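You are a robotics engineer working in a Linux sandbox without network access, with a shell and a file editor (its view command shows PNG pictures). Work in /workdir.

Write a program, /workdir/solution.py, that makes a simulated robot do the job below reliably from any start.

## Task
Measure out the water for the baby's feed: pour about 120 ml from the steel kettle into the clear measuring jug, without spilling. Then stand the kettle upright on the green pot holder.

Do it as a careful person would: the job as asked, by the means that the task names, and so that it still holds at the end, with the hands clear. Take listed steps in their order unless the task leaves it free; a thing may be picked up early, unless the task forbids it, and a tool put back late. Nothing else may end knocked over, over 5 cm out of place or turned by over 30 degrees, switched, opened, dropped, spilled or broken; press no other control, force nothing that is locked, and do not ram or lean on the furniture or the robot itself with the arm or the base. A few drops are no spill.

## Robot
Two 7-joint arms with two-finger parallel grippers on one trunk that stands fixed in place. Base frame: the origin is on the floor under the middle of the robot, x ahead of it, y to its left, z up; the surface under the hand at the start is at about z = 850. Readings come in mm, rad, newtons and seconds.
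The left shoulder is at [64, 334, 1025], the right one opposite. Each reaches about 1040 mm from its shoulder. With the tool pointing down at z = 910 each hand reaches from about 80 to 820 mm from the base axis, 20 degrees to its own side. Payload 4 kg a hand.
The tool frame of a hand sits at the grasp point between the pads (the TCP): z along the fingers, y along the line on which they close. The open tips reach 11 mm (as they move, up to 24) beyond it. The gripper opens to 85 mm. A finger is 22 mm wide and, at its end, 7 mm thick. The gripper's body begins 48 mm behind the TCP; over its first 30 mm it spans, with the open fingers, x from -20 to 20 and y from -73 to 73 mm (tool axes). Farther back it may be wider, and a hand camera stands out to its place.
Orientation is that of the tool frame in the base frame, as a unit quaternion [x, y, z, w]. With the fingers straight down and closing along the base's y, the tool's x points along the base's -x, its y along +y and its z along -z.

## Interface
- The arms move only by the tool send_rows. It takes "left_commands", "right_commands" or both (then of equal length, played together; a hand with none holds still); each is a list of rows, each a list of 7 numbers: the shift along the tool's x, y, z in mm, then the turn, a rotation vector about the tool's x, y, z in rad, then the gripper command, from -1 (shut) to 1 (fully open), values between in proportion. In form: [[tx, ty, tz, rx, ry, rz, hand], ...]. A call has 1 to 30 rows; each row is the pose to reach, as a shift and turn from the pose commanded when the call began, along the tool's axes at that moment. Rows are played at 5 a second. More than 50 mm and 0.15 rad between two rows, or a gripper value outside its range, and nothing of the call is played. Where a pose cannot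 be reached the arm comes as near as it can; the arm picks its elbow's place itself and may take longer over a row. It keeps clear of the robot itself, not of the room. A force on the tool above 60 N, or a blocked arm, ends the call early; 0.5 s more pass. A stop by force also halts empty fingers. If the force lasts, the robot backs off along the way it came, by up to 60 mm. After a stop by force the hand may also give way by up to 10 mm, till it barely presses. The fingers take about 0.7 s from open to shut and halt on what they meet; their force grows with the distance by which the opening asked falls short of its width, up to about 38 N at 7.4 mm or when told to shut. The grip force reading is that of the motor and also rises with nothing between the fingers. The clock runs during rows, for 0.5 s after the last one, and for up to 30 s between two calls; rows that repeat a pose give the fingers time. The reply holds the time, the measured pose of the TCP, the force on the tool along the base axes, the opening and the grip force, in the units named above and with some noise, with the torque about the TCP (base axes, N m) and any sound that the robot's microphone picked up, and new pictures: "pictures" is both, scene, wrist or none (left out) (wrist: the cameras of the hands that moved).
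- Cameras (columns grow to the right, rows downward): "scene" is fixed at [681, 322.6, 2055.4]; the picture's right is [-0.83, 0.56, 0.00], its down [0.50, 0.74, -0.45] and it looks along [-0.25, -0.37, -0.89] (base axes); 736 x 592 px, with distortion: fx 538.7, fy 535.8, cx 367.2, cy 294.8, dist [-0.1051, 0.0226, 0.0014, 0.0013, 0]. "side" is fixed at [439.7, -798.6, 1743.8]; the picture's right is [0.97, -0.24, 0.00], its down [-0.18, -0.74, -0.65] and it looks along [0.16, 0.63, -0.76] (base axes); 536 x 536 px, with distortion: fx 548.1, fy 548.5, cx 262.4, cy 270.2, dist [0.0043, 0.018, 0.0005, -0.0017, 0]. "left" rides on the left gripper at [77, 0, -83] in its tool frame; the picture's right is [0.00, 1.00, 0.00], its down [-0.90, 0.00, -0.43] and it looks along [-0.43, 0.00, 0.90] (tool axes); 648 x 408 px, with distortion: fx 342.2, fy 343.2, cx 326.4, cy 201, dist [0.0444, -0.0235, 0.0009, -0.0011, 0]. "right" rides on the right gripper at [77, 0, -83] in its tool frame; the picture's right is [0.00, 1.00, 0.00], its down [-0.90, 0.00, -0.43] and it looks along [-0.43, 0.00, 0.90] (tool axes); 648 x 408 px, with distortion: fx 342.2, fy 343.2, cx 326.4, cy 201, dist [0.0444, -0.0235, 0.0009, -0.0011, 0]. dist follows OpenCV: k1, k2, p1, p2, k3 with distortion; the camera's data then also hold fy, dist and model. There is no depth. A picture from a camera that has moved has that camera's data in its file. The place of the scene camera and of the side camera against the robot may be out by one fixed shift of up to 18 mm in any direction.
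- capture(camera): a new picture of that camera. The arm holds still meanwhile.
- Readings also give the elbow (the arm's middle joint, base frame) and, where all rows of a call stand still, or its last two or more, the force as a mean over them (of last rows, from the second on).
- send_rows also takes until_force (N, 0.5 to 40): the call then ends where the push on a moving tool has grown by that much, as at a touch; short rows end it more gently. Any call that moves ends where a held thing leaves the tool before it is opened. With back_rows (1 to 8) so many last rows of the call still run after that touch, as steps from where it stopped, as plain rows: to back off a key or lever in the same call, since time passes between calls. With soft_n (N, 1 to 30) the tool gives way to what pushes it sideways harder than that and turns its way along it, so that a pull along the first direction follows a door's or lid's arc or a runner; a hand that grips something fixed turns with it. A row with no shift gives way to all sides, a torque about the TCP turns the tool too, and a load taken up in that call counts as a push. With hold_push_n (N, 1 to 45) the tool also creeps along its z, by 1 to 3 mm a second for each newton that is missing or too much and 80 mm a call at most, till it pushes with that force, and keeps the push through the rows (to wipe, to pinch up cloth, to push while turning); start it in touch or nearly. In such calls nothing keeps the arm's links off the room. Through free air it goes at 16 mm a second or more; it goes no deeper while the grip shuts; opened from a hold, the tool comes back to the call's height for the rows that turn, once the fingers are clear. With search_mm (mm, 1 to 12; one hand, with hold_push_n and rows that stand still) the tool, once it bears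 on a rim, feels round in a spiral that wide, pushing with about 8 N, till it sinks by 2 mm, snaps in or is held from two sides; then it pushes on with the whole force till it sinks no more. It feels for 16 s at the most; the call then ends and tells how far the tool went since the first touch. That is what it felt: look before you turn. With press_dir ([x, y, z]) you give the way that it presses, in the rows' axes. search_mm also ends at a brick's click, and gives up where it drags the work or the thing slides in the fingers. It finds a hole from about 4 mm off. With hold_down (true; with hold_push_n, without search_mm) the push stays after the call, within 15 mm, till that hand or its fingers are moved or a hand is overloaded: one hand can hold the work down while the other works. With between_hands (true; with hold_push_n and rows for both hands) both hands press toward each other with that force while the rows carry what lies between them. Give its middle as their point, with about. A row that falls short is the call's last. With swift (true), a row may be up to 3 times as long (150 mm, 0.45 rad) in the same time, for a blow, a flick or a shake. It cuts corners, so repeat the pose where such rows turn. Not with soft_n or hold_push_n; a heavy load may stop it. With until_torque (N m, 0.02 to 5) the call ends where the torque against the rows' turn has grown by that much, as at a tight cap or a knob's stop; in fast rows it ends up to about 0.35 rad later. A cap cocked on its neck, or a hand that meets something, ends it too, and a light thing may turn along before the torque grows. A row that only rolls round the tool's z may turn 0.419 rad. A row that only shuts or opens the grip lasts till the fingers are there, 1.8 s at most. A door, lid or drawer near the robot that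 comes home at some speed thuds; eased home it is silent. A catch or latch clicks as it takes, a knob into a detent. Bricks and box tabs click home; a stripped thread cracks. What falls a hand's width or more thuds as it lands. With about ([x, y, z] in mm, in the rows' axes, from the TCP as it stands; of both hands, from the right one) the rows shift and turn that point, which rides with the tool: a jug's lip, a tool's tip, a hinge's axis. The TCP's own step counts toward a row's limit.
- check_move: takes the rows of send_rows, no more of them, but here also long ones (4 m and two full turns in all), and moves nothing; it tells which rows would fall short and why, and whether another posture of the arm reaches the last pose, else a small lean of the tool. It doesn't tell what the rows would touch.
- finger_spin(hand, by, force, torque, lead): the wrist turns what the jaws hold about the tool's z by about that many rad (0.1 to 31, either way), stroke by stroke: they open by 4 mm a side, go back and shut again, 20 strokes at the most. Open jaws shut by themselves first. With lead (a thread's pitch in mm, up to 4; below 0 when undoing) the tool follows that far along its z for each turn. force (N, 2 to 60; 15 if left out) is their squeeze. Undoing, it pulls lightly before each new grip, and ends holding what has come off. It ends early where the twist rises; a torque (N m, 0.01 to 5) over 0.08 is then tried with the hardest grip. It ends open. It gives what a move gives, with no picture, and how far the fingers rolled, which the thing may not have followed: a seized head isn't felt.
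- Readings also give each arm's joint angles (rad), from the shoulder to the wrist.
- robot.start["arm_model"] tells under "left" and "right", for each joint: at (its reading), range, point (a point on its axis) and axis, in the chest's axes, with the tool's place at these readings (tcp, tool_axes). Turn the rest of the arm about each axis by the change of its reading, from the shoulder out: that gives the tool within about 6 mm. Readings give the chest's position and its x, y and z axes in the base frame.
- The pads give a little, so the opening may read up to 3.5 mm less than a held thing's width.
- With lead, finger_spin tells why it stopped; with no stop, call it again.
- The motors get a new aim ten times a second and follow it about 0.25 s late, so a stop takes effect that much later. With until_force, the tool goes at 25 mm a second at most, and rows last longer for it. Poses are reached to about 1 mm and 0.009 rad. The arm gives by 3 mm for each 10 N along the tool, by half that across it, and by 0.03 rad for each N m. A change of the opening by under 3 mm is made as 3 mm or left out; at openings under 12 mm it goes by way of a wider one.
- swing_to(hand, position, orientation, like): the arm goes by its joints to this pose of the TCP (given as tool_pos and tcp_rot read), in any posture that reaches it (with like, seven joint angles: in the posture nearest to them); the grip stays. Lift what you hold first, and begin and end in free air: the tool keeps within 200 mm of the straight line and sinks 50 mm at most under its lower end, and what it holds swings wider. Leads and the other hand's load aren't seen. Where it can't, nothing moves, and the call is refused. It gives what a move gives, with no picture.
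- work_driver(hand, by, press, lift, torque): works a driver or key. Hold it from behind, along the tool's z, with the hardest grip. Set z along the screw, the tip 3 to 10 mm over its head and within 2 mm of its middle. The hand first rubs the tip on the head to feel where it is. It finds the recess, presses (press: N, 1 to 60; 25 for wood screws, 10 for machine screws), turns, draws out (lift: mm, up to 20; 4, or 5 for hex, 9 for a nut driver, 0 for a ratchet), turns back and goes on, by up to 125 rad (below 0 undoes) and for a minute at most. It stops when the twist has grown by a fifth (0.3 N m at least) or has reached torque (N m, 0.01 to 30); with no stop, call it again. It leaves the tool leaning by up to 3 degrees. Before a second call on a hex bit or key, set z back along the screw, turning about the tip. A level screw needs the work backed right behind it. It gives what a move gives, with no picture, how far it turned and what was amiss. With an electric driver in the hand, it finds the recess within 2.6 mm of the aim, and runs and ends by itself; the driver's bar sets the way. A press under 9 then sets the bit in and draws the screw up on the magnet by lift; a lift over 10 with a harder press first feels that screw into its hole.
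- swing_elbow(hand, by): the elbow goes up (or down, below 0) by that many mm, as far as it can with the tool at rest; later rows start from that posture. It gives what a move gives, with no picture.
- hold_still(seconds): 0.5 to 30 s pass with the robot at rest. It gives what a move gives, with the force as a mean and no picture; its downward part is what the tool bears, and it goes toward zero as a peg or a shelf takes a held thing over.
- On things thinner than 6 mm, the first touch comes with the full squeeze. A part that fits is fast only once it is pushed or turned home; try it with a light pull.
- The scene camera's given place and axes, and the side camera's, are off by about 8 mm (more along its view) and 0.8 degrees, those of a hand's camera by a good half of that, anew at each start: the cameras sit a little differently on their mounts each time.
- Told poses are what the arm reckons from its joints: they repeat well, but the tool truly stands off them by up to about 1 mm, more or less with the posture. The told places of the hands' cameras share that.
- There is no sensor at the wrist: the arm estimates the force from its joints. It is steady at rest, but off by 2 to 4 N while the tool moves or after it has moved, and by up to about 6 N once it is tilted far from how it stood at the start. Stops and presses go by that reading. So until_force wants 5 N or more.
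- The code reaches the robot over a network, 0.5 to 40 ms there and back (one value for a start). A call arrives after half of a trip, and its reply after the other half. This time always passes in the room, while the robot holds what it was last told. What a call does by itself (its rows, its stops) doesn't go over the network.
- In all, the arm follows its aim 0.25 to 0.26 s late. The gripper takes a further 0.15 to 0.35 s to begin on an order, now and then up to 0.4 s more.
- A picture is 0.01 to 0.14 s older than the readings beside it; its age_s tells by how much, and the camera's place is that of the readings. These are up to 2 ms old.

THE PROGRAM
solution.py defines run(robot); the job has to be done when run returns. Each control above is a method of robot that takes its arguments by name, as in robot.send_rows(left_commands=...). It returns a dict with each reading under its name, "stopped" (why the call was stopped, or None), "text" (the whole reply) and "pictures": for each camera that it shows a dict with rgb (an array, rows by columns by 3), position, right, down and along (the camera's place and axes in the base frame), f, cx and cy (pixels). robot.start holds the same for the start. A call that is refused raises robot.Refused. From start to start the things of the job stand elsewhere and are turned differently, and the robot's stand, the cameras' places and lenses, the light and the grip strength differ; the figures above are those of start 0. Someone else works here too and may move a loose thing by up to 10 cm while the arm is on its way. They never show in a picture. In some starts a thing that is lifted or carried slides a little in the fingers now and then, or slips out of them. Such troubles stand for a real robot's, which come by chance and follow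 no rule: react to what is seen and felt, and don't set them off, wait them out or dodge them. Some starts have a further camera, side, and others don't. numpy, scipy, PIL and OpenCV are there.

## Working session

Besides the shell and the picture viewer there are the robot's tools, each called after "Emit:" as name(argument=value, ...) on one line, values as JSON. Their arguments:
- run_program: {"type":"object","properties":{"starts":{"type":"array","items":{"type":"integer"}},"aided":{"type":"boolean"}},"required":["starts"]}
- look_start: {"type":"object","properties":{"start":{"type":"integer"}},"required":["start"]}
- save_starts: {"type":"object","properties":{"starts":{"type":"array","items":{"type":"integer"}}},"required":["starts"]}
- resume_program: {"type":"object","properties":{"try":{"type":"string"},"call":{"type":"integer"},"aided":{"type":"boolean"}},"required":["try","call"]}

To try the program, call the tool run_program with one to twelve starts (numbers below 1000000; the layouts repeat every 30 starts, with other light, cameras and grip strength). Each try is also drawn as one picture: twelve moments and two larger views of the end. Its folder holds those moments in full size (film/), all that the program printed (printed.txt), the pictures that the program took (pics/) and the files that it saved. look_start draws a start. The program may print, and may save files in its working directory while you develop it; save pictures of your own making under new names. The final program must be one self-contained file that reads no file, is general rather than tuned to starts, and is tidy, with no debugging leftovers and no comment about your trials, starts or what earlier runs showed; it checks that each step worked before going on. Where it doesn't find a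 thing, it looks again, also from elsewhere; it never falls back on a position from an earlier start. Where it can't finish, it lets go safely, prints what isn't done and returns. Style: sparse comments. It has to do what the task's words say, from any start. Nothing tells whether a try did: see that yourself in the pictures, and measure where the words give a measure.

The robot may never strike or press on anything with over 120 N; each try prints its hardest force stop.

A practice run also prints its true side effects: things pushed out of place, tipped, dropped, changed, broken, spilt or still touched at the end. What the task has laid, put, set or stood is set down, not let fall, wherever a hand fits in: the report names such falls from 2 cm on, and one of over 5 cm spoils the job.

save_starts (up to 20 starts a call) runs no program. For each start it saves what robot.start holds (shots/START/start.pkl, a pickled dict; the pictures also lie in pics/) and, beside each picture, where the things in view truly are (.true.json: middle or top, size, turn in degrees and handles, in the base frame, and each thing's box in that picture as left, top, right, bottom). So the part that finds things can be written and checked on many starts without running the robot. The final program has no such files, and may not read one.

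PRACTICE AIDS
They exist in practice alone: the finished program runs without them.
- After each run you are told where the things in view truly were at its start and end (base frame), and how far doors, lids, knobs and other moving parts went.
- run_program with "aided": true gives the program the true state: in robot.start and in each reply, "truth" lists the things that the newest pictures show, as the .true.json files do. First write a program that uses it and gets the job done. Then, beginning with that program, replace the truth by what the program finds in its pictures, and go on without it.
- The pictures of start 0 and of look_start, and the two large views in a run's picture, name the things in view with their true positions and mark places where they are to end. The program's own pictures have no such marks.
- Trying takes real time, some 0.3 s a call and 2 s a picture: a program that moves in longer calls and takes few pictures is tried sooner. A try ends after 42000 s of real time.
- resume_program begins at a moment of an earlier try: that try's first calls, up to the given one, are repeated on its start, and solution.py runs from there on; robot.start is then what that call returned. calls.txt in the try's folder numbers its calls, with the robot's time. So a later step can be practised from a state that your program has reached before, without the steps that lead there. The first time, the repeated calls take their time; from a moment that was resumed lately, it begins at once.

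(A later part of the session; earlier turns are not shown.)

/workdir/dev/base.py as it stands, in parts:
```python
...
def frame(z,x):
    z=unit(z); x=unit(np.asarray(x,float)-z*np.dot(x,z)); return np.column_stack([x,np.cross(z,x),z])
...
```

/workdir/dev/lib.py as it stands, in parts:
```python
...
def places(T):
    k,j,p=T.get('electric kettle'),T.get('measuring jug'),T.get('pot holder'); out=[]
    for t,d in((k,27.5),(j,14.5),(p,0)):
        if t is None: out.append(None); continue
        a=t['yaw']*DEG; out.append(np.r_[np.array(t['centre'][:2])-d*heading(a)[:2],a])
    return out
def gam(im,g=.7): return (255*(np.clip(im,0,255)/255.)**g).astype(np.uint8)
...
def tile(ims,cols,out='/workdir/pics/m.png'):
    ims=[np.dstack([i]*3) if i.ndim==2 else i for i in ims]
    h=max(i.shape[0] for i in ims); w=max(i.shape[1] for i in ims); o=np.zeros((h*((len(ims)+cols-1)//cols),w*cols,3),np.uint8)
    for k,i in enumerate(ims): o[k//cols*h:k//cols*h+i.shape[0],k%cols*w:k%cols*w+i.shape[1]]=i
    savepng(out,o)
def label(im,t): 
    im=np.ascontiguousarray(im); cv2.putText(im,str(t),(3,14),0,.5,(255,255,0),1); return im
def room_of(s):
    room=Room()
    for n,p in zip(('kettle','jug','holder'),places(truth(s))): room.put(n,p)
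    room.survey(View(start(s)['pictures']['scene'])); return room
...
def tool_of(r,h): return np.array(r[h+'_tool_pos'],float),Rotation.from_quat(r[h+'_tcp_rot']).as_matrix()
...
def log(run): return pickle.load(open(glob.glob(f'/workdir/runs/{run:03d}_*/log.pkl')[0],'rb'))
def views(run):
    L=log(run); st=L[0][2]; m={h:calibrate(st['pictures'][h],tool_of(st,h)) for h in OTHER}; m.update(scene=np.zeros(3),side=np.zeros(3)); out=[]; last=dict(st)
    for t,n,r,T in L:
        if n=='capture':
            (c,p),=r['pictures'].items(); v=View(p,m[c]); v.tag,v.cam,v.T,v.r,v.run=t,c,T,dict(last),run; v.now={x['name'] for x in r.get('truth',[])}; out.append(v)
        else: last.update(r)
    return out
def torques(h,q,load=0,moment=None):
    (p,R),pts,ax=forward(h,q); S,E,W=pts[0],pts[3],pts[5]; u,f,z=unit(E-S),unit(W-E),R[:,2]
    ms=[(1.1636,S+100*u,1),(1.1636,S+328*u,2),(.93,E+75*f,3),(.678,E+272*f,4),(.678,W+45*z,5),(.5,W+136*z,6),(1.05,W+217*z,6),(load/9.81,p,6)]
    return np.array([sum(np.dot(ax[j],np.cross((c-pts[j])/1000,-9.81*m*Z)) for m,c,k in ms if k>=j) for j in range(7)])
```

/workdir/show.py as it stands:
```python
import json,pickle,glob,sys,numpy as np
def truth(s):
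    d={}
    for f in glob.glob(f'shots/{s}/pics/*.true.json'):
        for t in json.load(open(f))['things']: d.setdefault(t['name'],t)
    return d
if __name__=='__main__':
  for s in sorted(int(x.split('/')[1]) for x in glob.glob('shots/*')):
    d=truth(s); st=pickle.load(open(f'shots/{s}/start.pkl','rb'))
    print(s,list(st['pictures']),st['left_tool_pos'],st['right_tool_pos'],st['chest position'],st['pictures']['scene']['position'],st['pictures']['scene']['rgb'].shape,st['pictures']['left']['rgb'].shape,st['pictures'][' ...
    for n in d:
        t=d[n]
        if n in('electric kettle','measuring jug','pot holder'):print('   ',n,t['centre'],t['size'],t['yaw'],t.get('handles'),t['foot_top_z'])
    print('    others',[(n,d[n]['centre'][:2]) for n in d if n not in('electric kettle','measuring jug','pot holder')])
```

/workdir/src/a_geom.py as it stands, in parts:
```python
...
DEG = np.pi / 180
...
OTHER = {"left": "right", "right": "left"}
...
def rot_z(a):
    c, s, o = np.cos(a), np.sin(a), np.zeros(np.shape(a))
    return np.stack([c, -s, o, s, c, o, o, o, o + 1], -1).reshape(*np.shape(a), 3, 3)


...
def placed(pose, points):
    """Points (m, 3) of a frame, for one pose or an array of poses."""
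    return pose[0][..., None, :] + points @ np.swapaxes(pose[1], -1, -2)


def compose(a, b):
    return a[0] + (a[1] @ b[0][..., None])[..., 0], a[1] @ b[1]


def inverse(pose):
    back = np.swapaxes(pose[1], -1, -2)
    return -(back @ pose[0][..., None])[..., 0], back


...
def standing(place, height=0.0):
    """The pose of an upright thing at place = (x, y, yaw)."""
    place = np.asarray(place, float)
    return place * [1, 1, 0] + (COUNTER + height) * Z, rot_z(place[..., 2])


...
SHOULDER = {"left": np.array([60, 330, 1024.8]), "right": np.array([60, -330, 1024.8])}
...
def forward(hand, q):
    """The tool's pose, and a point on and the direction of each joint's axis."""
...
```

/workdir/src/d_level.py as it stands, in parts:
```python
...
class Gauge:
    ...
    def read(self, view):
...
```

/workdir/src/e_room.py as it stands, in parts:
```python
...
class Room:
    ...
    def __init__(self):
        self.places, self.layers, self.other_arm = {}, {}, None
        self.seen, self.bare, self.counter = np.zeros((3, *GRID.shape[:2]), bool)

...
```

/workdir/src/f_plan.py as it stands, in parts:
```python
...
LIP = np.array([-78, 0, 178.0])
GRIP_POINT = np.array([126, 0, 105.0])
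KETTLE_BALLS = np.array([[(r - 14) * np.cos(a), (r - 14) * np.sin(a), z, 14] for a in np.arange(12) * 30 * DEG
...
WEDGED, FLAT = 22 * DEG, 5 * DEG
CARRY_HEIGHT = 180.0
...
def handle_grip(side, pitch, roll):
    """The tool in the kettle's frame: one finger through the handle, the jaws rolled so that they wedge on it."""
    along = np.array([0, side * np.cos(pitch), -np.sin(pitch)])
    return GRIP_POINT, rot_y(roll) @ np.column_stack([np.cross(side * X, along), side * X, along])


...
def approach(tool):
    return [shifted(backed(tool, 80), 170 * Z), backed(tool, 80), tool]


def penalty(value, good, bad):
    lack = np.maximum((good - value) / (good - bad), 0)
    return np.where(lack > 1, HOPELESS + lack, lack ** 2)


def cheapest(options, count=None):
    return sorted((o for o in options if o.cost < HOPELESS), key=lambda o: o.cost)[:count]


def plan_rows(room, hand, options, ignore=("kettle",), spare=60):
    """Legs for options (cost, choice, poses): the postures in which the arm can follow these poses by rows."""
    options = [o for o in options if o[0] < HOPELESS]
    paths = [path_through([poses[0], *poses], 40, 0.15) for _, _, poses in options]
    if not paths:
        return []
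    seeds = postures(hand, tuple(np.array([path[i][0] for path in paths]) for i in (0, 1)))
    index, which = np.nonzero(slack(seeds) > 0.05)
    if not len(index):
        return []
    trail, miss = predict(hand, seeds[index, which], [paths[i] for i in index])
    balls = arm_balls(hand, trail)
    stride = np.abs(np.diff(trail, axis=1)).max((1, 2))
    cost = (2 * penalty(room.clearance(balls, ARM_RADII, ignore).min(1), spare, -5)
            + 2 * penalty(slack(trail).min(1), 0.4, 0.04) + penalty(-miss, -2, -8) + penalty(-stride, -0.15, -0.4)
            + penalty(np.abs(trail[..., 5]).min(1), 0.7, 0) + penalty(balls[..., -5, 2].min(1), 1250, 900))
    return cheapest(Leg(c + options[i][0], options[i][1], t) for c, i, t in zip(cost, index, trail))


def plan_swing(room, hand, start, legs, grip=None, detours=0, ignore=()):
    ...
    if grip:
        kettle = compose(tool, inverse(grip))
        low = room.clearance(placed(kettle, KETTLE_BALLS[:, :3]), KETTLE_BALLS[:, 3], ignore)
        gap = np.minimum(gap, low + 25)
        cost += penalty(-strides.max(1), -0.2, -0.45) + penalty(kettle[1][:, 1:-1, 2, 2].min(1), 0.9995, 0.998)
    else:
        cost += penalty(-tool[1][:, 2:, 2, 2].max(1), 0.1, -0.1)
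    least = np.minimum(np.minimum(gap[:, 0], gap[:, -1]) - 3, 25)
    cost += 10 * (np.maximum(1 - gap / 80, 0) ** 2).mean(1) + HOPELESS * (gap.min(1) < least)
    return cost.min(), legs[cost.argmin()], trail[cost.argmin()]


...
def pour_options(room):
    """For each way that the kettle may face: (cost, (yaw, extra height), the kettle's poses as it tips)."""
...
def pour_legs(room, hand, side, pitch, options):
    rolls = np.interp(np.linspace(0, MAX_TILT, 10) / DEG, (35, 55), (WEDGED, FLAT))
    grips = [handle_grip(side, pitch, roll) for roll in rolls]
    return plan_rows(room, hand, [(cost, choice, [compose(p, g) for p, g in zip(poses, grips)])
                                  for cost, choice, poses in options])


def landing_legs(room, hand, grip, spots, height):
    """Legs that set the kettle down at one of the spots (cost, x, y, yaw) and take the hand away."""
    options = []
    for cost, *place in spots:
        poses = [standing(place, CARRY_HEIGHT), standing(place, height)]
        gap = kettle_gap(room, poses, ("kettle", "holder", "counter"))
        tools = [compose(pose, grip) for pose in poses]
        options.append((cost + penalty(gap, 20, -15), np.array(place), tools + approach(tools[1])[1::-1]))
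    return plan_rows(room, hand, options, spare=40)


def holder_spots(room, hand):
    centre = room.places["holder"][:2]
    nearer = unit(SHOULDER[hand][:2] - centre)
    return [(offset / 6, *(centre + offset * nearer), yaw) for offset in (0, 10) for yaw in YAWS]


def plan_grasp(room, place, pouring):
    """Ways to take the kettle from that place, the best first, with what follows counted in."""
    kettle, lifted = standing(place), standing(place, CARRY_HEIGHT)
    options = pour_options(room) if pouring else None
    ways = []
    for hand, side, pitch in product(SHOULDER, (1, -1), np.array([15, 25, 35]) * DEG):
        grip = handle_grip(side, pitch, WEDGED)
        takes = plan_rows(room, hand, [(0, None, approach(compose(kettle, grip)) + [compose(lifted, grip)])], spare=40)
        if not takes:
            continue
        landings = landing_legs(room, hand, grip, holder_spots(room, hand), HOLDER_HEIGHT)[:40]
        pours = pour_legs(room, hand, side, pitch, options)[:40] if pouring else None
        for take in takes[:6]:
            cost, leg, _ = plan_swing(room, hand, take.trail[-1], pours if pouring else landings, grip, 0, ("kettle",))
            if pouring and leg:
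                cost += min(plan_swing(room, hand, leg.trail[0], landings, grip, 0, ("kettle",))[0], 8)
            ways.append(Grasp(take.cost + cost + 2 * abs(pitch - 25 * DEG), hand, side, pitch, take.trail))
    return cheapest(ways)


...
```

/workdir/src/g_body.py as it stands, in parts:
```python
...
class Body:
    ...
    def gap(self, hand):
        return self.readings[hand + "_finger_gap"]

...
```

Emit:
resume_program(try="015_start9", call=28, aided=true)

```text
start 9: the program ran to its end; ended at 132 s after 48 calls; force stops 0; side effects: kettle is still touched; picture: runs/017_start9/film.png
truly, at the start (base frame, mm): electric kettle middle [709.0, -273.0, 946.0], turned -162.0 degrees; measuring jug middle [579.0, 26.0, 922.0], turned 159.0 degrees; pot holder middle [633.0, 342.0, 856.0], turned -99.0 degrees; kitchen scale tare button middle [345.0, -784.0, 869.0], slid to -0.0 (shut 0.0, open 2.0); kettle switch middle [634.0, -298.0, 1038.0], turned to 0.0 degrees (shut 0.0, open 12.0)
truly, at the end (base frame, mm): electric kettle middle [759.0, -277.0, 956.0], turned -165.0 degrees; measuring jug middle [580.0, 26.0, 922.0], turned 159.0 degrees; pot holder middle [633.0, 342.0, 856.0], turned -99.0 degrees; kettle switch middle [673.0, -312.0, 1034.0], turned to -0.0 degrees (shut 0.0, open 12.0); kettle lid middle [775.0, -285.0, 1046.0], turned to -0.0 degrees (shut 0.0, open 80.0); baby bottle middle [800.0, -27.0, 896.0], turned -115.0 degrees; baby bottle hood middle [871.0, -72.0, 884.0], turned -70.0 degrees; teal teat ring middle [871.0, -72.0, 877.0], turned -70.0 degrees; kitchen scale tare button middle [345.0, -784.0, 869.0], slid to -0.0 (shut 0.0, open 2.0); jar lid middle [782.0, 61.0, 857.0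], turned -90.0 degrees; kitchen scale middle [400.0, -870.0, 859.0], turned 180.0 degrees
truly, parts that move: kitchen scale tare button slides from 0 (shut) to 2 (open) mm: -0 at the start, -0 to -0 on the way, -0 at the end; kettle switch turns from 0 (shut) to 12 (open) degrees: 0 at the start, 0 to 0 on the way, -0 at the end; kettle lid turns from 0 (shut) to 80 (open) degrees: -0 at the start, -0 to -0 on the way, -0 at the end
rr [ 1.2  0.8 -0.4] F [-0.67, 0.46, -9.25] gap 26.3 T0 18.1 T [ 0.   25.1  -2.61 14.66  3.44 -2.63  0.  ] q [ 1.01  0.46  0.59  1.81 -1.94  0.71  2.45]
98 None pos [ 543.9 -159.3 1139.9] err [ 0.6  0.3 -0.4] F [1.23, 1.7, -9.69] gap 26.3 T0 17.6 T [ 0.   24.91 -2.35 15.76  3.54 -1.72  0.  ] q [ 1.02  0.4   0.58  1.74 -1.77  0.66  2.28]
101 None pos [ 555.6 -172.9 1140.5] err [0.3 0.7 0.2] F [-0.2, 1.36, -9.94] gap 26.3 T0 18.5 T [ 0.   26.14 -2.55 15.99  3.61 -1.49  0.  ] q [ 1.01  0.43  0.58  1.68 -1.76  0.66  2.24]
105 None pos [ 567.6 -187.7 1140.1] err [ 0.3 -0.1 -0.2] F [0.96, 1.45, -10.59] gap 26.3 T0 19.3 T [ 0.   27.71 -2.76 16.4   3.75 -1.27 -0.  ] q [ 1.    0.47  0.57  1.62 -1.74  0.66  2.19]
107 None pos [ 579.2 -201.7 1140. ] err [-0.1 -0.1 -0.3] F [0.35, 1.2, -8.99] gap 26.3 T0 20.2 T [ 0.   27.62 -2.81 15.7   3.49 -0.91 -0.  ] q [ 0.99  0.51  0.56  1.56 -1.72  0.65  2.15]
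111 None pos [ 591.6 -215.3 1140. ] err [ 0.3  0.3 -0.3] F [-0.68, -0.32, -10.55] gap 26.3 T0 21.1 T [ 0.   29.88 -3.04 16.55  3.78 -0.69  0.  ] q [ 0.98  0.55  0.56  1.49 -1.7   0.65  2.1 ]
114 None pos [ 603.8 -229.1 1139.7] err [ 0.5  0.5 -0.6] F [0.79, 1.12, -8.88] gap 26.3 T0 21.9 T [ 0.   29.68 -3.06 15.78  3.5  -0.32 -0.  ] q [ 0.97  0.59  0.56  1.42 -1.68  0.65  2.04]
117 None pos [ 616.3 -243.2 1140.1] err [ 1.   0.4 -0.2] F [-0.53, 1.19, -10.07] gap 26.3 T0 22.8 T [ 0.   31.7  -3.24 16.44  3.72  0.06  0.  ] q [ 0.96  0.63  0.56  1.35 -1.64  0.65  1.98]
120 None pos [ 627.1 -257.1 1140.3] err [-0.2  0.5  0. ] F [1.1, 0.17, -9.57] gap 26.3 T0 23.6 T [ 0.   32.34 -3.27 16.23  3.63  0.41  0.  ] q [ 0.96  0.67  0.56  1.27 -1.62  0.65  1.92]
123 None pos [ 639.3 -271.5 1139.5] err [ 0.   0.1 -0.8] F [1.06, 1.09, -8.46] gap 26.3 T0 24.5 T [ 0.   32.51 -3.26 15.68  3.43  0.77 -0.  ] q [ 0.95  0.72  0.56  1.19 -1.58  0.66  1.85]
126 None pos [ 651.7 -285.4 1139.6] err [ 0.4  0.2 -0.7] F [1.06, 0.4, -9.34] gap 26.3 T0 25.4 T [ 0.   34.33 -3.33 16.08  3.56  1.23 -0.  ] q [ 0.94  0.77  0.57  1.1  -1.55  0.66  1.78]
130 None pos [ 667.8 -305.7 1038.9] err [   4.5   -6.1 -101.4] F [0.51, 0.52, -8.8] gap 26.3 T0 27.4 T [ 0.   36.17 -3.62 14.95  3.26  1.5  -0.  ] q [ 0.93  0.93  0.59  1.   -1.51  0.68  1.69]
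132 stopped in row 1 (left hand): the arm was blocked; the commanded pose is now the measured one pos [ 664.9 -302.5  948. ] err [-2.4 -0.8  0.7] F [0.72, 1.06, -6.67] gap 22.4 T0 28.1 T [ 0.   34.94 -3.62 13.22  2.73  1.13 -0.  ] q [ 0.93  1.03  0.58  1.01 -1.5   0.67  1.7 ]
```

```bash
cd /workdir && head -14 runs/017_start9/printed.txt
```

```text
56 start pos [ 614.1 -302.7  956.6] err [ -1.2   0.9 -23.7] F [-0.33, 0.4, -6.47] gap 26.3 T0 26.0 T [ 0.   32.39 -3.32 12.84  2.64 -2.37  0.  ] q [ 0.98  0.93  0.47  1.37 -2.15  0.63  2.44]
59 None pos [ 607.  -287.4  976.7] err [-0.3  0.2 -3.6] F [0.38, -0.18, -9.71] gap 26.3 T0 25.1 T [ 0.   33.96 -3.88 14.24  3.15 -3.09 -0.  ] q [ 1.    0.88  0.49  1.45 -2.21  0.65  2.52]
62 None pos [ 599.3 -270.7  979.4] err [ 0.   0.9 -0.9] F [0.5, 1.06, -8.5] gap 26.3 T0 24.4 T [ 0.   32.1  -3.83 13.41  3.03 -3.09 -0.  ] q [ 1.    0.85  0.51  1.52 -2.23  0.69  2.56]
65 None pos [ 591.5 -255.6  980. ] err [ 0.2  0.  -0.3] F [0.78, -0.86, -8.49] gap 26.3 T0 23.7 T [ 0.   31.27 -3.87 13.09  3.07 -3.28  0.  ] q [ 1.01  0.83  0.52  1.58 -2.25  0.72  2.6 ]
68 None pos [ 583.3 -239.   980.9] err [0.  0.6 0.6] F [0.44, -0.74, -8.97] gap 26.3 T0 23.0 T [ 0.   30.72 -3.92 12.99  3.18 -3.53  0.  ] q [ 1.01  0.8   0.53  1.65 -2.27  0.76  2.64]
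71 None pos [ 575.7 -223.2  981.1] err [0.4 0.4 0.8] F [0.66, 0.57, -8.41] gap 26.3 T0 22.3 T [ 0.   29.47 -3.85 12.43  3.11 -3.59  0.  ] q [ 1.01  0.78  0.55  1.71 -2.28  0.79  2.68]
74 None pos [ 567.6 -206.8  980.8] err [0.3 0.8 0.5] F [0.95, 0.82, -9.28] gap 26.3 T0 21.7 T [ 0.   29.24 -3.88 12.45  3.26 -3.9  -0.  ] q [ 1.01  0.75  0.56  1.77 -2.29  0.82  2.71]
77 None pos [ 559.6 -191.4  980.2] err [ 0.3  0.2 -0.1] F [0.18, 0.31, -8.97] gap 26.3 T0 21.0 T [ 0.   28.22 -3.78 11.96  3.21 -3.98 -0.  ] q [ 1.01  0.73  0.57  1.83 -2.29  0.86  2.74]
80 None pos [ 551.3 -175.6  980.8] err [0.  0.  0.5] F [0.5, 0.8, -9.14] gap 26.3 T0 20.4 T [ 0.   27.51 -3.68 11.71  3.23 -4.15  0.  ] q [ 1.    0.71  0.58  1.88 -2.3   0.89  2.77]
83 None pos [ 543.3 -159.   981.1] err [0.  0.6 0.8] F [0.51, 0.7, -9.23] gap 26.3 T0 19.7 T [ 0.   26.75 -3.59 11.4   3.24 -4.28 -0.  ] q [ 1.    0.69  0.59  1.94 -2.29  0.92  2.8 ]
86 None pos [ 543.8 -159.2 1020.6] err [0.5 0.4 0.3] F [1.72, -0.09, -10.32] gap 26.3 T0 19.1 T [ 0.   26.89 -3.36 13.04  3.49 -4.08  0.  ] q [ 1.    0.6   0.59  1.9  -2.19  0.84  2.71]
90 None pos [ 543.4 -159.7 1059.3] err [ 0.1 -0.1 -1. ] F [1.36, 0.06, -9.42] gap 26.3 T0 18.6 T [ 0.   25.71 -2.96 13.72  3.41 -3.4   0.  ] q [ 1.01  0.53  0.59  1.86 -2.08  0.77  2.6 ]
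94 None pos [ 544.5 -158.8 1099.9] err [ 1.2  0.8 -0.4] F [-0.67, 0.46, -9.25] gap 26.3 T0 18.1 T [ 0.   25.1  -2.61 14.66  3.44 -2.63  0.  ] q [ 1.01  0.46  0.59  1.81 -1.94  0.71  2.45]
98 None pos [ 543.9 -159.3 1139.9] err [ 0.6  0.3 -0.4] F [1.23, 1.7, -9.69] gap 26.3 T0 17.6 T [ 0.   24.91 -2.35 15.76  3.54 -1.72  0.  ] q [ 1.02  0.4   0.58  1.74 -1.77  0.66  2.28]
```

```bash
cd /workdir && cat > /tmp/a.py <<'E'
exec(open('/workdir/dev/lib.py').read())
for s in range(30):
    k,j,p=places(truth(s))
    d=lambda a:[int(np.linalg.norm(a[:2]-SHOULDER[h][:2])) for h in('left','right')] if a is not None else None
    print(s,'K',k[:2].round(),round(k[2]/DEG),d(k),'J',j[:2].round(),round(j[2]/DEG),d(j),'P',p[:2].round(),d(p))
def tq(h,q,com,w):
    (p,R),pts,ax=forward(h,q)
    return torques(h,q)+np.array([np.dot(ax[j],np.cross((com-pts[j])/1000,-w*Z)) for j in range(7)])
for run in (13,16,15):
    mx=np.zeros(7)
    for x in log(run):
        r=x[2] if len(x)==4 else x[1]
        T=x[3] if len(x)==4 else None
        if not isinstance(r,dict): continue
        for h in OTHER:
            if h+'_joint angles' in r and r[h+'_wrist_force'][2]<-4:
                q=np.array(r[h+'_joint angles']); t=tool_of(r,h)
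                for side in (1,):
                    com=t[0]
                    mx=np.maximum(mx,abs(tq(h,q,com,10.5)))
    print(run,mx)
E
python3 /tmp/a.py; cat /tmp/pl.py
```

```text
0 K [ 722. -319.] -14 [927, 662] J [ 287. -279.] -98 [649, 232] P [385. 315.] [325, 722]
1 K [ 875. -273.] -102 [1013, 816] J [ 579. -140.] -150 [699, 552] P [613. 480.] [572, 980]
2 K [ 730. -326.] 67 [938, 670] J [622. 113.] -106 [602, 715] P [595. 408.] [540, 911]
3 K [ 850. -333.] -157 [1031, 790] J [589.  -6.] 73 [626, 620] P [641. 393.] [584, 927]
4 K [ 654. -280.] 74 [852, 596] J [553.  86.] -54 [550, 645] P [548. 320.] [488, 812]
5 K [ 785. -275.] 153 [944, 726] J [597. -18.] -156 [640, 621] P [600. 328.] [540, 851]
6 K [ 829. -161.] -23 [912, 786] J [609.  88.] 26 [600, 689] P [567. 331.] [507, 833]
7 K [1013. -334.] -143 [1161, 952] J [ 595. -178.] -106 [737, 556] P [586. 401.] [530, 900]
8 K [ 897. -273.] -85 [1031, 838] J [622.  33.] -103 [635, 669] P [654. 350.] [594, 902]
9 K [ 735. -265.] -162 [899, 678] J [593.  21.] 159 [615, 637] P [633. 342.] [573, 883]
10 K [ 660. -149.] -86 [767, 626] J [674.  55.] -92 [672, 724] P [661. 278.] [603, 854]
11 K [ 795. -200.] 63 [905, 746] J [597.  99.] -25 [584, 687] P [589. 412.] [535, 911]
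12 K [ 795. -336.] -19 [991, 735] J [ 411. -235.] -120 [665, 363] P [443. 354.] [383, 783]
13 K [ 731. -269.] -130 [899, 673] J [ 312. -133.] -87 [526, 320] P [405. 319.] [345, 735]
14 K [ 674. -410.] -52 [961, 619] J [368.  -6.] -100 [455, 446] P [334. 287.] [277, 675]
15 K [ 548. -956.] -173 [1375, 793] J [ 496. -338.] 151 [797, 435] P [ 804. -219.] [924, 752]
16 K [ 460. -899.] -121 [1292, 695] J [ 428. -401.] -162 [817, 374] P [ 787. -175.] [885, 743]
17 K [ 939. -244.] -118 [1049, 883] J [600. -19.] 4 [642, 622] P [804. 441.] [752, 1071]
18 K [ 742. -261.] -122 [901, 685] J [686. -18.] -117 [715, 699] P [647. 366.] [588, 910]
19 K [ 587. -852.] 52 [1293, 741] J [ 358. -512.] -137 [893, 348] P [ 756. -106.] [821, 731]
20 K [ 726. -309.] 180 [923, 666] J [668.  40.] -177 [674, 712] P [643. 254.] [587, 825]
21 K [ 709. -330.] -7 [925, 648] J [468.  42.] 89 [499, 551] P [535. 379.] [477, 853]
22 K [ 644. -212.] 116 [796, 595] J [693.  98.] -109 [674, 763] P [634. 438.] [584, 958]
23 K [ 742. -225.] 170 [879, 690] J [626.  75.] 80 [621, 696] P [613. 418.] [559, 930]
24 K [ 771. -310.] -120 [956, 711] J [365. -45.] -74 [483, 417] P [409. 342.] [349, 757]
25 K [ 966. -169.] -121 [1034, 920] J [550. -18.] -12 [600, 580] P [612. 476.] [570, 976]
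26 K [ 606. -283.] -155 [821, 547] J [527. -43.] 114 [597, 547] P [562. 314.] [502, 816]
27 K [ 805. -317.] 175 [987, 745] J [ 437. -191.] -170 [643, 401] P [487. 286.] [429, 749]
28 K [ 718. -369.] 180 [959, 658] J [593. 112.] 103 [576, 692] P [617. 349.] [557, 878]
29 K [ 855. -316.] -105 [1024, 795] J [610. -70.] -47 [680, 608] P [795. 330.] [735, 987]
13 [ 0.   31.29 11.75 14.58  3.32  6.    0.02]
16 [ 0.   32.74  8.78 11.46  5.86  3.42  0.01]
15 [ 0.   34.93  3.53 14.74  3.06  2.74  0.01]
exec(open('/workdir/dev/lib.py').read())
for s in map(int,sys.argv[1:]):
    t=time.time(); room=room_of(s); t1=time.time()
    W=plan_grasp(room,room.places['kettle'],True); print(s,'t %.1f %.1f'%(t1-t,time.time()-t1)); seen=set()
    for w in W:
        if w[1:3] in seen: continue
        seen.add(w[1:3]); print('   %.2f'%w[0],w[1],w[2],round(w[3]/DEG),np.array(w[4][1]),w[4][0][0])
```

```bash
cd /workdir && python3 - <<'E'
import re
s=open('src/a_geom.py').read()
s+='''

def shoulder_torque(hand, q, centre=None, weight=0.0):
    """What the shoulder bears (N m), with a weight (N) at this point of the tool's frame."""
    pose, joints, axes = forward(hand, q)
    shoulder, elbow, wrist = (joints[..., i, :] for i in (0, 3, 5))
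    moment = 49.2 * (elbow - shoulder) + 29.8 * (wrist - elbow) + 10.3 * (pose[0] - wrist)
    if weight:
        moment = moment + weight * (pose[0] + pose[1] @ centre - shoulder)
    return np.abs(np.cross(moment, axes[..., 1, :])[..., 2]) / 1000
'''
open('src/a_geom.py','w').write(s)
s=open('src/f_plan.py').read()
s=s.replace('''def cheapest(''','''def strain(room, hand, trail, grip):
    """The cost of the load on the shoulder, which gives way at about 34 N m."""
    load = (placed(inverse(grip), KETTLE_CENTRE[None])[0], room.weight) if grip else ()
    return 3 * penalty(-shoulder_torque(hand, trail, *load).max(-1), -28, -32.5)


def cheapest(''')
s=s.replace('def plan_rows(room, hand, options, ignore=("kettle",), spare=60):','def plan_rows(room, hand, options, grip=None, ignore=("kettle",), spare=60):')
s=s.replace('''penalty(balls[..., -5, 2].min(1), 1250, 900))''','''penalty(balls[..., -5, 2].min(1), 1250, 900)
            + strain(room, hand, trail, grip))''')
s=s.replace('''HOPELESS * (gap.min(1) < least)''','''HOPELESS * (gap.min(1) < least)
    cost += strain(room, hand, trail[:, 2:], grip) / 2''')
s=s.replace('''                                  for cost, choice, poses in options])''','''                                  for cost, choice, poses in options], grips[0])''')
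s=s.replace('plan_rows(room, hand, options, spare=40)','plan_rows(room, hand, options, grip, spare=40)')
s=s.replace('[compose(lifted, grip)])], spare=40)','[compose(lifted, grip)])], grip, spare=40)')
s=s.replace('GRIP_POINT = np','KETTLE_CENTRE = np.array([10, 0, 70.0])\nGRIP_POINT = np')
s=s.replace('return 3 * penalty(-shoulder','return 2 * penalty(-shoulder')
open('src/f_plan.py','w').write(s)
s=open('src/e_room.py').read()
s=s.replace("self.places, self.layers, self.other_arm = {}, {}, None","self.places, self.layers, self.other_arm, self.weight = {}, {}, None, 12.0")
open('src/e_room.py','w').write(s)
E
cat > /tmp/pl.py <<'E'
exec(open('/workdir/dev/lib.py').read())
_p=postures
def postures(h,p,sw=(-45,-20,0,20,45)): return _p(h,p,sw)
for s in map(int,sys.argv[1:]):
    room=room_of(s); place=room.places['kettle']
    kettle, lifted = standing(place), standing(place, CARRY_HEIGHT); options=pour_options(room); out=[]
    for hand,side in product(SHOULDER,(1,-1)):
        best=None
        for pitch in np.array([15,25,35])*DEG:
            grip=handle_grip(side,pitch,WEDGED); c=placed(inverse(grip),KETTLE_CENTRE[None])[0]
            f=lambda L: '%.1f/%.0f'%(L[0].cost,shoulder_torque(hand,L[0].trail,c,12).max()) if L else '-'
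            t=plan_rows(room,hand,[(0,None,approach(compose(kettle,grip))+[compose(lifted,grip)])],grip,spare=40)
            if t and (best is None or t[0].cost<best[0]): best=t[0].cost,f(t),pitch
        pitch=best[2] if best else 25*DEG
        grip=handle_grip(side,pitch,WEDGED); c=placed(inverse(grip),KETTLE_CENTRE[None])[0]
        out.append('%s%+d T %-7s P %-7s L %-7s'%(hand[0],side,best[1] if best else '-',f(pour_legs(room,hand,side,pitch,options)),f(landing_legs(room,hand,grip,holder_spots(room,hand),12))))
    print('%2d %4d'%(s,place[2]/DEG),' | '.join(out))
E
export OMP_NUM_THREADS=1; (python3 /tmp/pl.py $(seq 0 14) > /tmp/o1 &  python3 /tmp/pl.py $(seq 15 29) > /tmp/o2; wait); cat /tmp/o1 /tmp/o2
```

```text
 0  -14 l+1 T -       P -       L 0.4/11  | l-1 T -       P 1.7/31  L 0.2/11  | r+1 T -       P 0.1/21  L 1.0/31  | r-1 T -       P 2.7/14  L 0.0/28 
 1 -102 l+1 T -       P 0.4/30  L 0.0/25  | l-1 T -       P 0.0/28  L 0.0/27  | r+1 T 0.2/29  P 0.0/26  L -       | r-1 T -       P 0.1/25  L -      
 2   67 l+1 T -       P 0.1/24  L 0.0/19  | l-1 T -       P 0.8/24  L 0.0/27  | r+1 T -       P 0.6/29  L -       | r-1 T 0.0/27  P 0.1/28  L -      
 3 -157 l+1 T -       P 0.3/23  L 0.0/24  | l-1 T -       P 1.0/25  L 0.0/22  | r+1 T 0.0/29  P 0.3/25  L -       | r-1 T -       P 0.1/27  L -      
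 4   74 l+1 T -       P 0.0/27  L 0.1/12  | l-1 T 1.8/32  P 0.7/20  L 0.0/24  | r+1 T -       P 1.0/24  L -       | r-1 T 0.0/27  P 0.0/23  L 0.4/30 
 5  153 l+1 T -       P 0.2/29  L 0.0/16  | l-1 T -       P 0.5/25  L 0.0/25  | r+1 T -       P 0.4/24  L 1.5/32  | r-1 T 0.0/25  P 0.2/26  L 1.4/31 
 6  -23 l+1 T -       P 0.1/29  L 0.0/17  | l-1 T -       P 0.6/22  L 0.0/27  | r+1 T -       P 0.2/27  L 4.3/32  | r-1 T -       P 0.2/27  L 0.6/30 
 7 -143 l+1 T -       P 0.4/26  L 0.0/24  | l-1 T -       P 0.8/29  L 0.2/19  | r+1 T -       P 0.3/28  L -       | r-1 T -       P 0.1/24  L 4.0/32 
 8  -85 l+1 T -       P 0.0/25  L 0.0/19  | l-1 T -       P 0.3/25  L 0.0/27  | r+1 T 1.9/31  P 0.3/26  L -       | r-1 T -       P 0.1/26  L -      
 9 -162 l+1 T -       P 0.1/26  L 0.0/20  | l-1 T -       P 0.4/24  L 0.0/22  | r+1 T 0.0/24  P 0.5/26  L -       | r-1 T -       P 0.1/29  L 2.2/32 
10  -86 l+1 T -       P 0.2/28  L 0.0/23  | l-1 T -       P 0.3/26  L 0.0/28  | r+1 T 0.1/24  P 0.8/29  L -       | r-1 T -       P 0.3/27  L 1.0/31 
11   63 l+1 T -       P 0.0/28  L 0.0/18  | l-1 T -       P 0.6/26  L 0.0/26  | r+1 T -       P 0.2/27  L -       | r-1 T -       P 0.3/27  L -      
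12  -19 l+1 T -       P 0.3/27  L 0.1/21  | l-1 T -       P 0.8/26  L 0.0/19  | r+1 T -       P 0.0/28  L 0.4/27  | r-1 T -       P 1.2/29  L 0.4/28 
13 -130 l+1 T -       P -       L 0.3/11  | l-1 T -       P 0.3/29  L 0.0/12  | r+1 T 0.1/23  P 0.7/28  L 0.9/25  | r-1 T -       P -       L 0.0/27 
14  -52 l+1 T -       P 0.9/16  L 1.1/12  | l-1 T -       P 0.7/28  L 0.0/17  | r+1 T 2.0/31  P 0.7/28  L 1.9/29  | r-1 T -       P 0.7/16  L 0.7/25 
15 -173 l+1 T -       P 1.5/29  L -       | l-1 T -       P -       L -       | r+1 T 0.3/29  P 0.7/28  L 0.0/27  | r-1 T -       P 0.2/29  L 0.0/27 
16 -121 l+1 T -       P 3.3/30  L 2.1/32  | l-1 T -       P -       L -       | r+1 T 0.0/29  P 0.5/22  L 0.0/26  | r-1 T -       P 0.2/27  L 0.0/25 
17 -118 l+1 T -       P 0.1/29  L 0.0/27  | l-1 T -       P 0.5/26  L 0.0/27  | r+1 T -       P 0.3/24  L -       | r-1 T -       P 0.1/27  L -      
18 -121 l+1 T -       P 0.5/29  L 0.0/25  | l-1 T -       P 0.2/29  L 0.0/22  | r+1 T 0.1/23  P 0.2/28  L -       | r-1 T -       P 0.3/29  L -      
19   52 l+1 T -       P -       L 0.5/30  | l-1 T -       P -       L 0.5/30  | r+1 T -       P 0.0/27  L 0.0/28  | r-1 T 0.4/30  P 0.6/27  L 0.0/27 
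20  180 l+1 T -       P 0.7/28  L 0.0/21  | l-1 T -       P 0.2/27  L 0.0/27  | r+1 T 0.0/27  P 0.2/29  L -       | r-1 T 0.0/25  P 0.3/27  L 0.3/29 
21   -7 l+1 T -       P 0.6/18  L 0.4/14  | l-1 T -       P 0.4/27  L 0.0/24  | r+1 T -       P 0.3/29  L -       | r-1 T -       P 0.7/19  L 1.6/30 
22  116 l+1 T -       P 0.2/25  L 0.0/22  | l-1 T 2.2/32  P 0.2/28  L 0.0/17  | r+1 T -       P 1.4/31  L -       | r-1 T 0.6/22  P 0.2/28  L -      
23  170 l+1 T -       P 0.0/25  L 0.0/15  | l-1 T -       P 0.6/25  L 0.0/18  | r+1 T -       P 0.3/27  L -       | r-1 T 0.0/27  P 0.2/27  L -      
24 -119 l+1 T -       P 1.9/21  L 0.2/13  | l-1 T -       P 0.4/29  L 0.0/13  | r+1 T 0.0/24  P 0.7/29  L 0.0/26  | r-1 T -       P 1.0/15  L 0.0/26 
25 -121 l+1 T -       P 0.6/28  L 0.0/25  | l-1 T -       P 0.6/27  L 0.0/26  | r+1 T -       P 0.7/29  L -       | r-1 T -       P 0.7/31  L -      
26 -155 l+1 T 1.1/31  P 0.2/21  L 0.3/22  | l-1 T -       P 0.7/22  L 0.0/26  | r+1 T 0.0/20  P 0.4/27  L 0.8/30  | r-1 T 2.6/24  P 0.5/22  L 0.1/29 
27  175 l+1 T -       P 0.1/26  L 0.1/22  | l-1 T -       P 1.0/23  L 0.0/22  | r+1 T -       P 0.1/29  L 0.1/28  | r-1 T 0.0/26  P 0.8/30  L 0.0/26 
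28  180 l+1 T -       P 0.0/27  L 0.0/17  | l-1 T -       P 0.6/27  L 0.0/21  | r+1 T 0.0/24  P 0.2/28  L -       | r-1 T 0.2/27  P 0.2/26  L 2.0/32 
29 -105 l+1 T -       P 0.3/26  L 0.0/27  | l-1 T -       P 0.3/28  L 0.0/28  | r+1 T 0.2/29  P 0.5/21  L -       | r-1 T -       P 0.1/24  L -      
```

```bash
cd /workdir && cat > /tmp/a.py <<'E'
exec(open('/workdir/dev/lib.py').read())
V=views(15)
print([(v.tag,v.cam) for v in V])
tile([label(gam(v.rgb),v.tag) for v in V if v.tag in('kettle','hover','pre','at')],2)
E
python3 /tmp/a.py; ls runs/00[3-9]*/pics | head -80
```

```text
[('', 'scene'), ('scene', 'scene'), ('holder', 'left'), ('jug', 'left'), ('kettle', 'right'), ('hover', 'left'), ('pre', 'left'), ('at', 'left'), ('shut', 'left')]
runs/003_start9/pics:
000_left.json
000_left.png
000_right.json
000_right.png
000_scene.json
000_scene.png
000_side.json
000_side.png
002_right.json
002_right.png
004_right.json
004_right.png
007_right.json
007_right.png
009_right.json
009_right.png
011_right.json
011_right.png
013_right.json
013_right.png
017_left.json
017_left.png
020_left.json
020_left.png
023_left.json
023_left.png
025_left.json
025_left.png

runs/004_start8/pics:
000_left.json
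000_left.png
000_right.json
000_right.png
000_scene.json
000_scene.png
000_side.json
000_side.png
003_right.json
003_right.png
005_right.json
005_right.png
008_right.json
008_right.png
015_right.json
015_right.png

runs/005_start3/pics:
000_left.json
000_left.png
000_right.json
000_right.png
000_scene.json
000_scene.png
000_side.json
000_side.png
006_right.json
006_right.png
015_right.json
015_right.png
015_scene.json
015_scene.png
023_right.json
023_right.png
032_right.json
032_right.png
032_scene.json
032_scene.png
040_right.json
040_right.png
049_right.json
049_right.png
049_scene.json
049_scene.png
057_right.json
057_right.png
066_right.json
066_right.png
066_scene.json
```

View /workdir/pics/m.png

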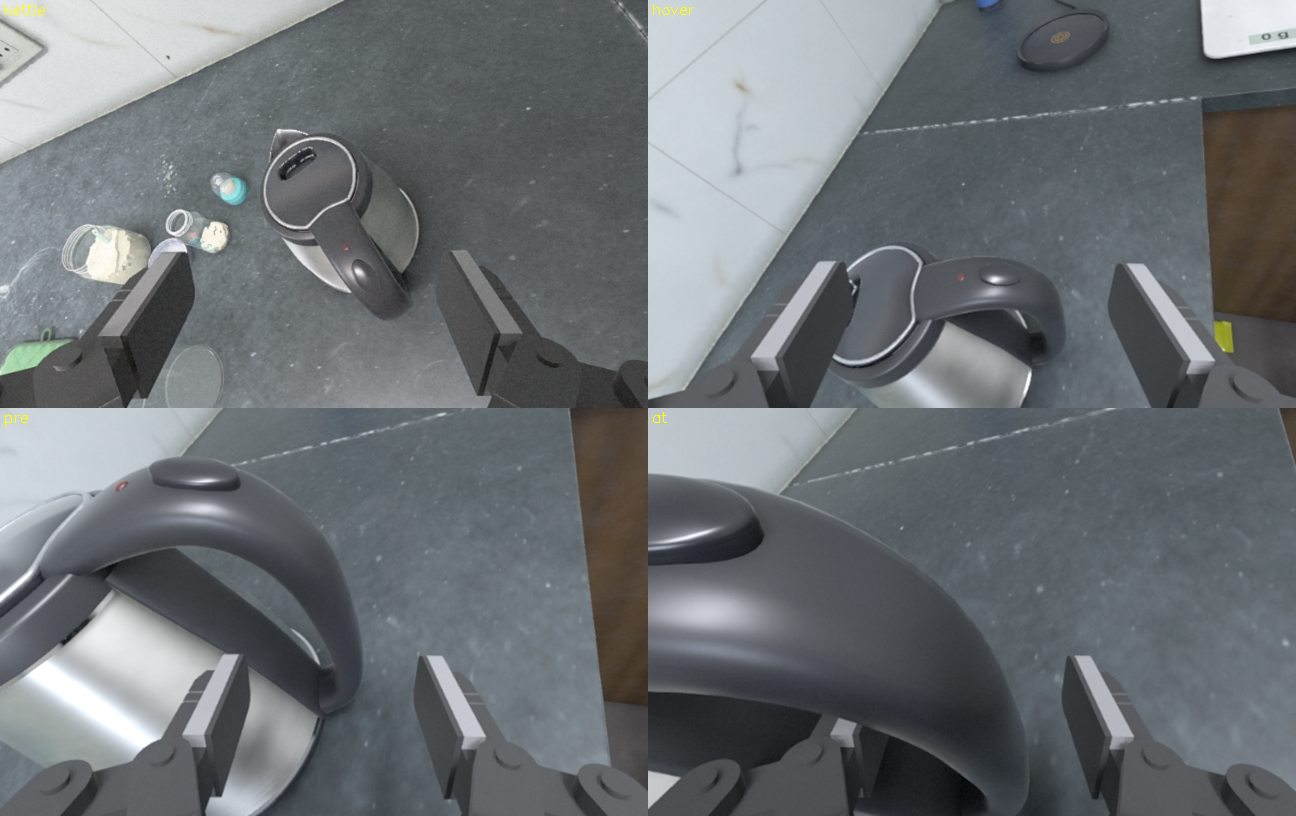

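```bash
cd /workdir && cat > /tmp/a.py <<'E'
exec(open('/workdir/dev/lib.py').read())
for run in (15,16):
  for v in views(run):
    T={n:v.T[n] for n in v.now}
    if 'electric kettle' in T:
        k=T['electric kettle']; print(run,v.tag,v.cam,{a:b for a,b in k.items() if a not in('box','name')})
        for n in('kettle switch','kettle lid'):
            if n in T: print('    ',n,T[n].get('centre'),T[n].get('tilt'),T[n].get('yaw'),(np.array(T[n]['centre'])-k['centre'])@rot_z(k['yaw']*DEG)+[27.5,0,96.5])
E
python3 /tmp/a.py
```

```text
15  scene {'centre': [709.0, -273.0, 946.0], 'size': [220.0, 164.0, 193.0], 'yaw': -162.0, 'tilt': 0, 'foot_top_z': [850.0, 1043.0], 'handles': [[618.0, -303.0, 955.0]]}
     kettle switch [634.0, -298.0, 1038.0] None None [106.55   0.6  188.5 ]
15 scene scene {'centre': [709.0, -273.0, 946.0], 'size': [220.0, 164.0, 193.0], 'yaw': -162.0, 'tilt': 0, 'foot_top_z': [850.0, 1043.0], 'handles': [[618.0, -303.0, 955.0]]}
15 holder left {'centre': [709.0, -273.0, 946.0], 'size': [220.0, 164.0, 193.0], 'yaw': -162.0, 'tilt': 0, 'foot_top_z': [850.0, 1043.0], 'handles': [[618.0, -303.0, 955.0]]}
15 jug left {'centre': [709.0, -273.0, 946.0], 'size': [220.0, 164.0, 193.0], 'yaw': -162.0, 'tilt': 0, 'foot_top_z': [850.0, 1043.0], 'handles': [[618.0, -303.0, 955.0]]}
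15 kettle right {'centre': [709.0, -273.0, 946.0], 'size': [220.0, 164.0, 193.0], 'yaw': -162.0, 'tilt': 0, 'foot_top_z': [850.0, 1043.0], 'handles': [[618.0, -303.0, 955.0]]}
     kettle switch [634.0, -298.0, 1038.0] None None [106.55   0.6  188.5 ]
     kettle lid [735.0, -265.0, 1035.0] None None [  0.3    0.43 185.5 ]
15 hover left {'centre': [709.0, -273.0, 946.0], 'size': [220.0, 164.0, 193.0], 'yaw': -162.0, 'tilt': 0, 'foot_top_z': [850.0, 1043.0], 'handles': [[618.0, -303.0, 955.0]]}
     kettle switch [634.0, -298.0, 1038.0] None None [106.55   0.6  188.5 ]
     kettle lid [735.0, -265.0, 1035.0] None None [  0.3    0.43 185.5 ]
15 pre left {'centre': [709.0, -273.0, 946.0], 'size': [220.0, 164.0, 193.0], 'yaw': -162.0, 'tilt': 0, 'foot_top_z': [850.0, 1043.0], 'handles': [[618.0, -303.0, 955.0]]}
     kettle switch [634.0, -298.0, 1038.0] None None [106.55   0.6  188.5 ]
     kettle lid [735.0, -265.0, 1035.0] None None [  0.3    0.43 185.5 ]
15 at left {'centre': [709.0, -273.0, 946.0], 'size': [220.0, 164.0, 193.0], 'yaw': -162.0, 'tilt': 0, 'foot_top_z': [850.0, 1043.0], 'handles': [[618.0, -303.0, 955.0]]}
     kettle switch [634.0, -298.0, 1038.0] None None [106.55   0.6  188.5 ]
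     kettle lid [735.0, -265.0, 1035.0] None None [  0.3    0.43 185.5 ]
15 shut left {'centre': [704.0, -271.0, 948.0], 'size': [220.0, 164.0, 193.0], 'yaw': -159.0, 'tilt': 3, 'foot_top_z': [847.0, 1050.0], 'handles': [[614.0, -306.0, 953.0]]}
     kettle switch [626.0, -301.0, 1037.0] None None [111.07   0.05 185.5 ]
     kettle lid [726.0, -263.0, 1038.0] None None [  4.09   0.42 186.5 ]
16  scene {'centre': [709.0, -273.0, 946.0], 'size': [220.0, 164.0, 193.0], 'yaw': -162.0, 'tilt': 0, 'foot_top_z': [850.0, 1043.0], 'handles': [[618.0, -303.0, 955.0]]}
     kettle switch [634.0, -298.0, 1038.0] None None [106.55   0.6  188.5 ]
16  scene {'centre': [709.0, -273.0, 946.0], 'size': [220.0, 164.0, 193.0], 'yaw': -162.0, 'tilt': 0, 'foot_top_z': [850.0, 1043.0], 'handles': [[618.0, -303.0, 955.0]]}
16  scene {'centre': [701.0, -259.0, 969.0], 'size': [220.0, 164.0, 193.0], 'yaw': -153.0, 'tilt': 2, 'foot_top_z': [868.0, 1070.0], 'handles': [[615.0, -303.0, 979.0]]}
     kettle switch [633.0, -298.0, 1062.0] None None [105.79   3.88 189.5 ]
     kettle lid [728.0, -250.0, 1057.0] None None [ -0.64   4.24 184.5 ]
16  scene {'centre': [701.0, -259.0, 1124.0], 'size': [220.0, 164.0, 193.0], 'yaw': -153.0, 'tilt': 2, 'foot_top_z': [1024.0, 1224.0], 'handles': [[615.0, -303.0, 1133.0]]}
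     kettle switch [632.0, -298.0, 1216.0] None None [106.69   3.42 188.5 ]
     kettle lid [727.0, -250.0, 1212.0] None None [  0.25   3.78 184.5 ]
16  scene {'centre': [702.0, 14.0, 1130.0], 'size': [220.0, 164.0, 193.0], 'yaw': -155.0, 'tilt': 4, 'foot_top_z': [1024.0, 1237.0], 'handles': [[615.0, -28.0, 1133.0]]}
     kettle switch [627.0, -27.0, 1217.0] None None [112.8    5.46 183.5 ]
     kettle lid [724.0, 19.0, 1220.0] None None [  5.45   4.77 186.5 ]
```

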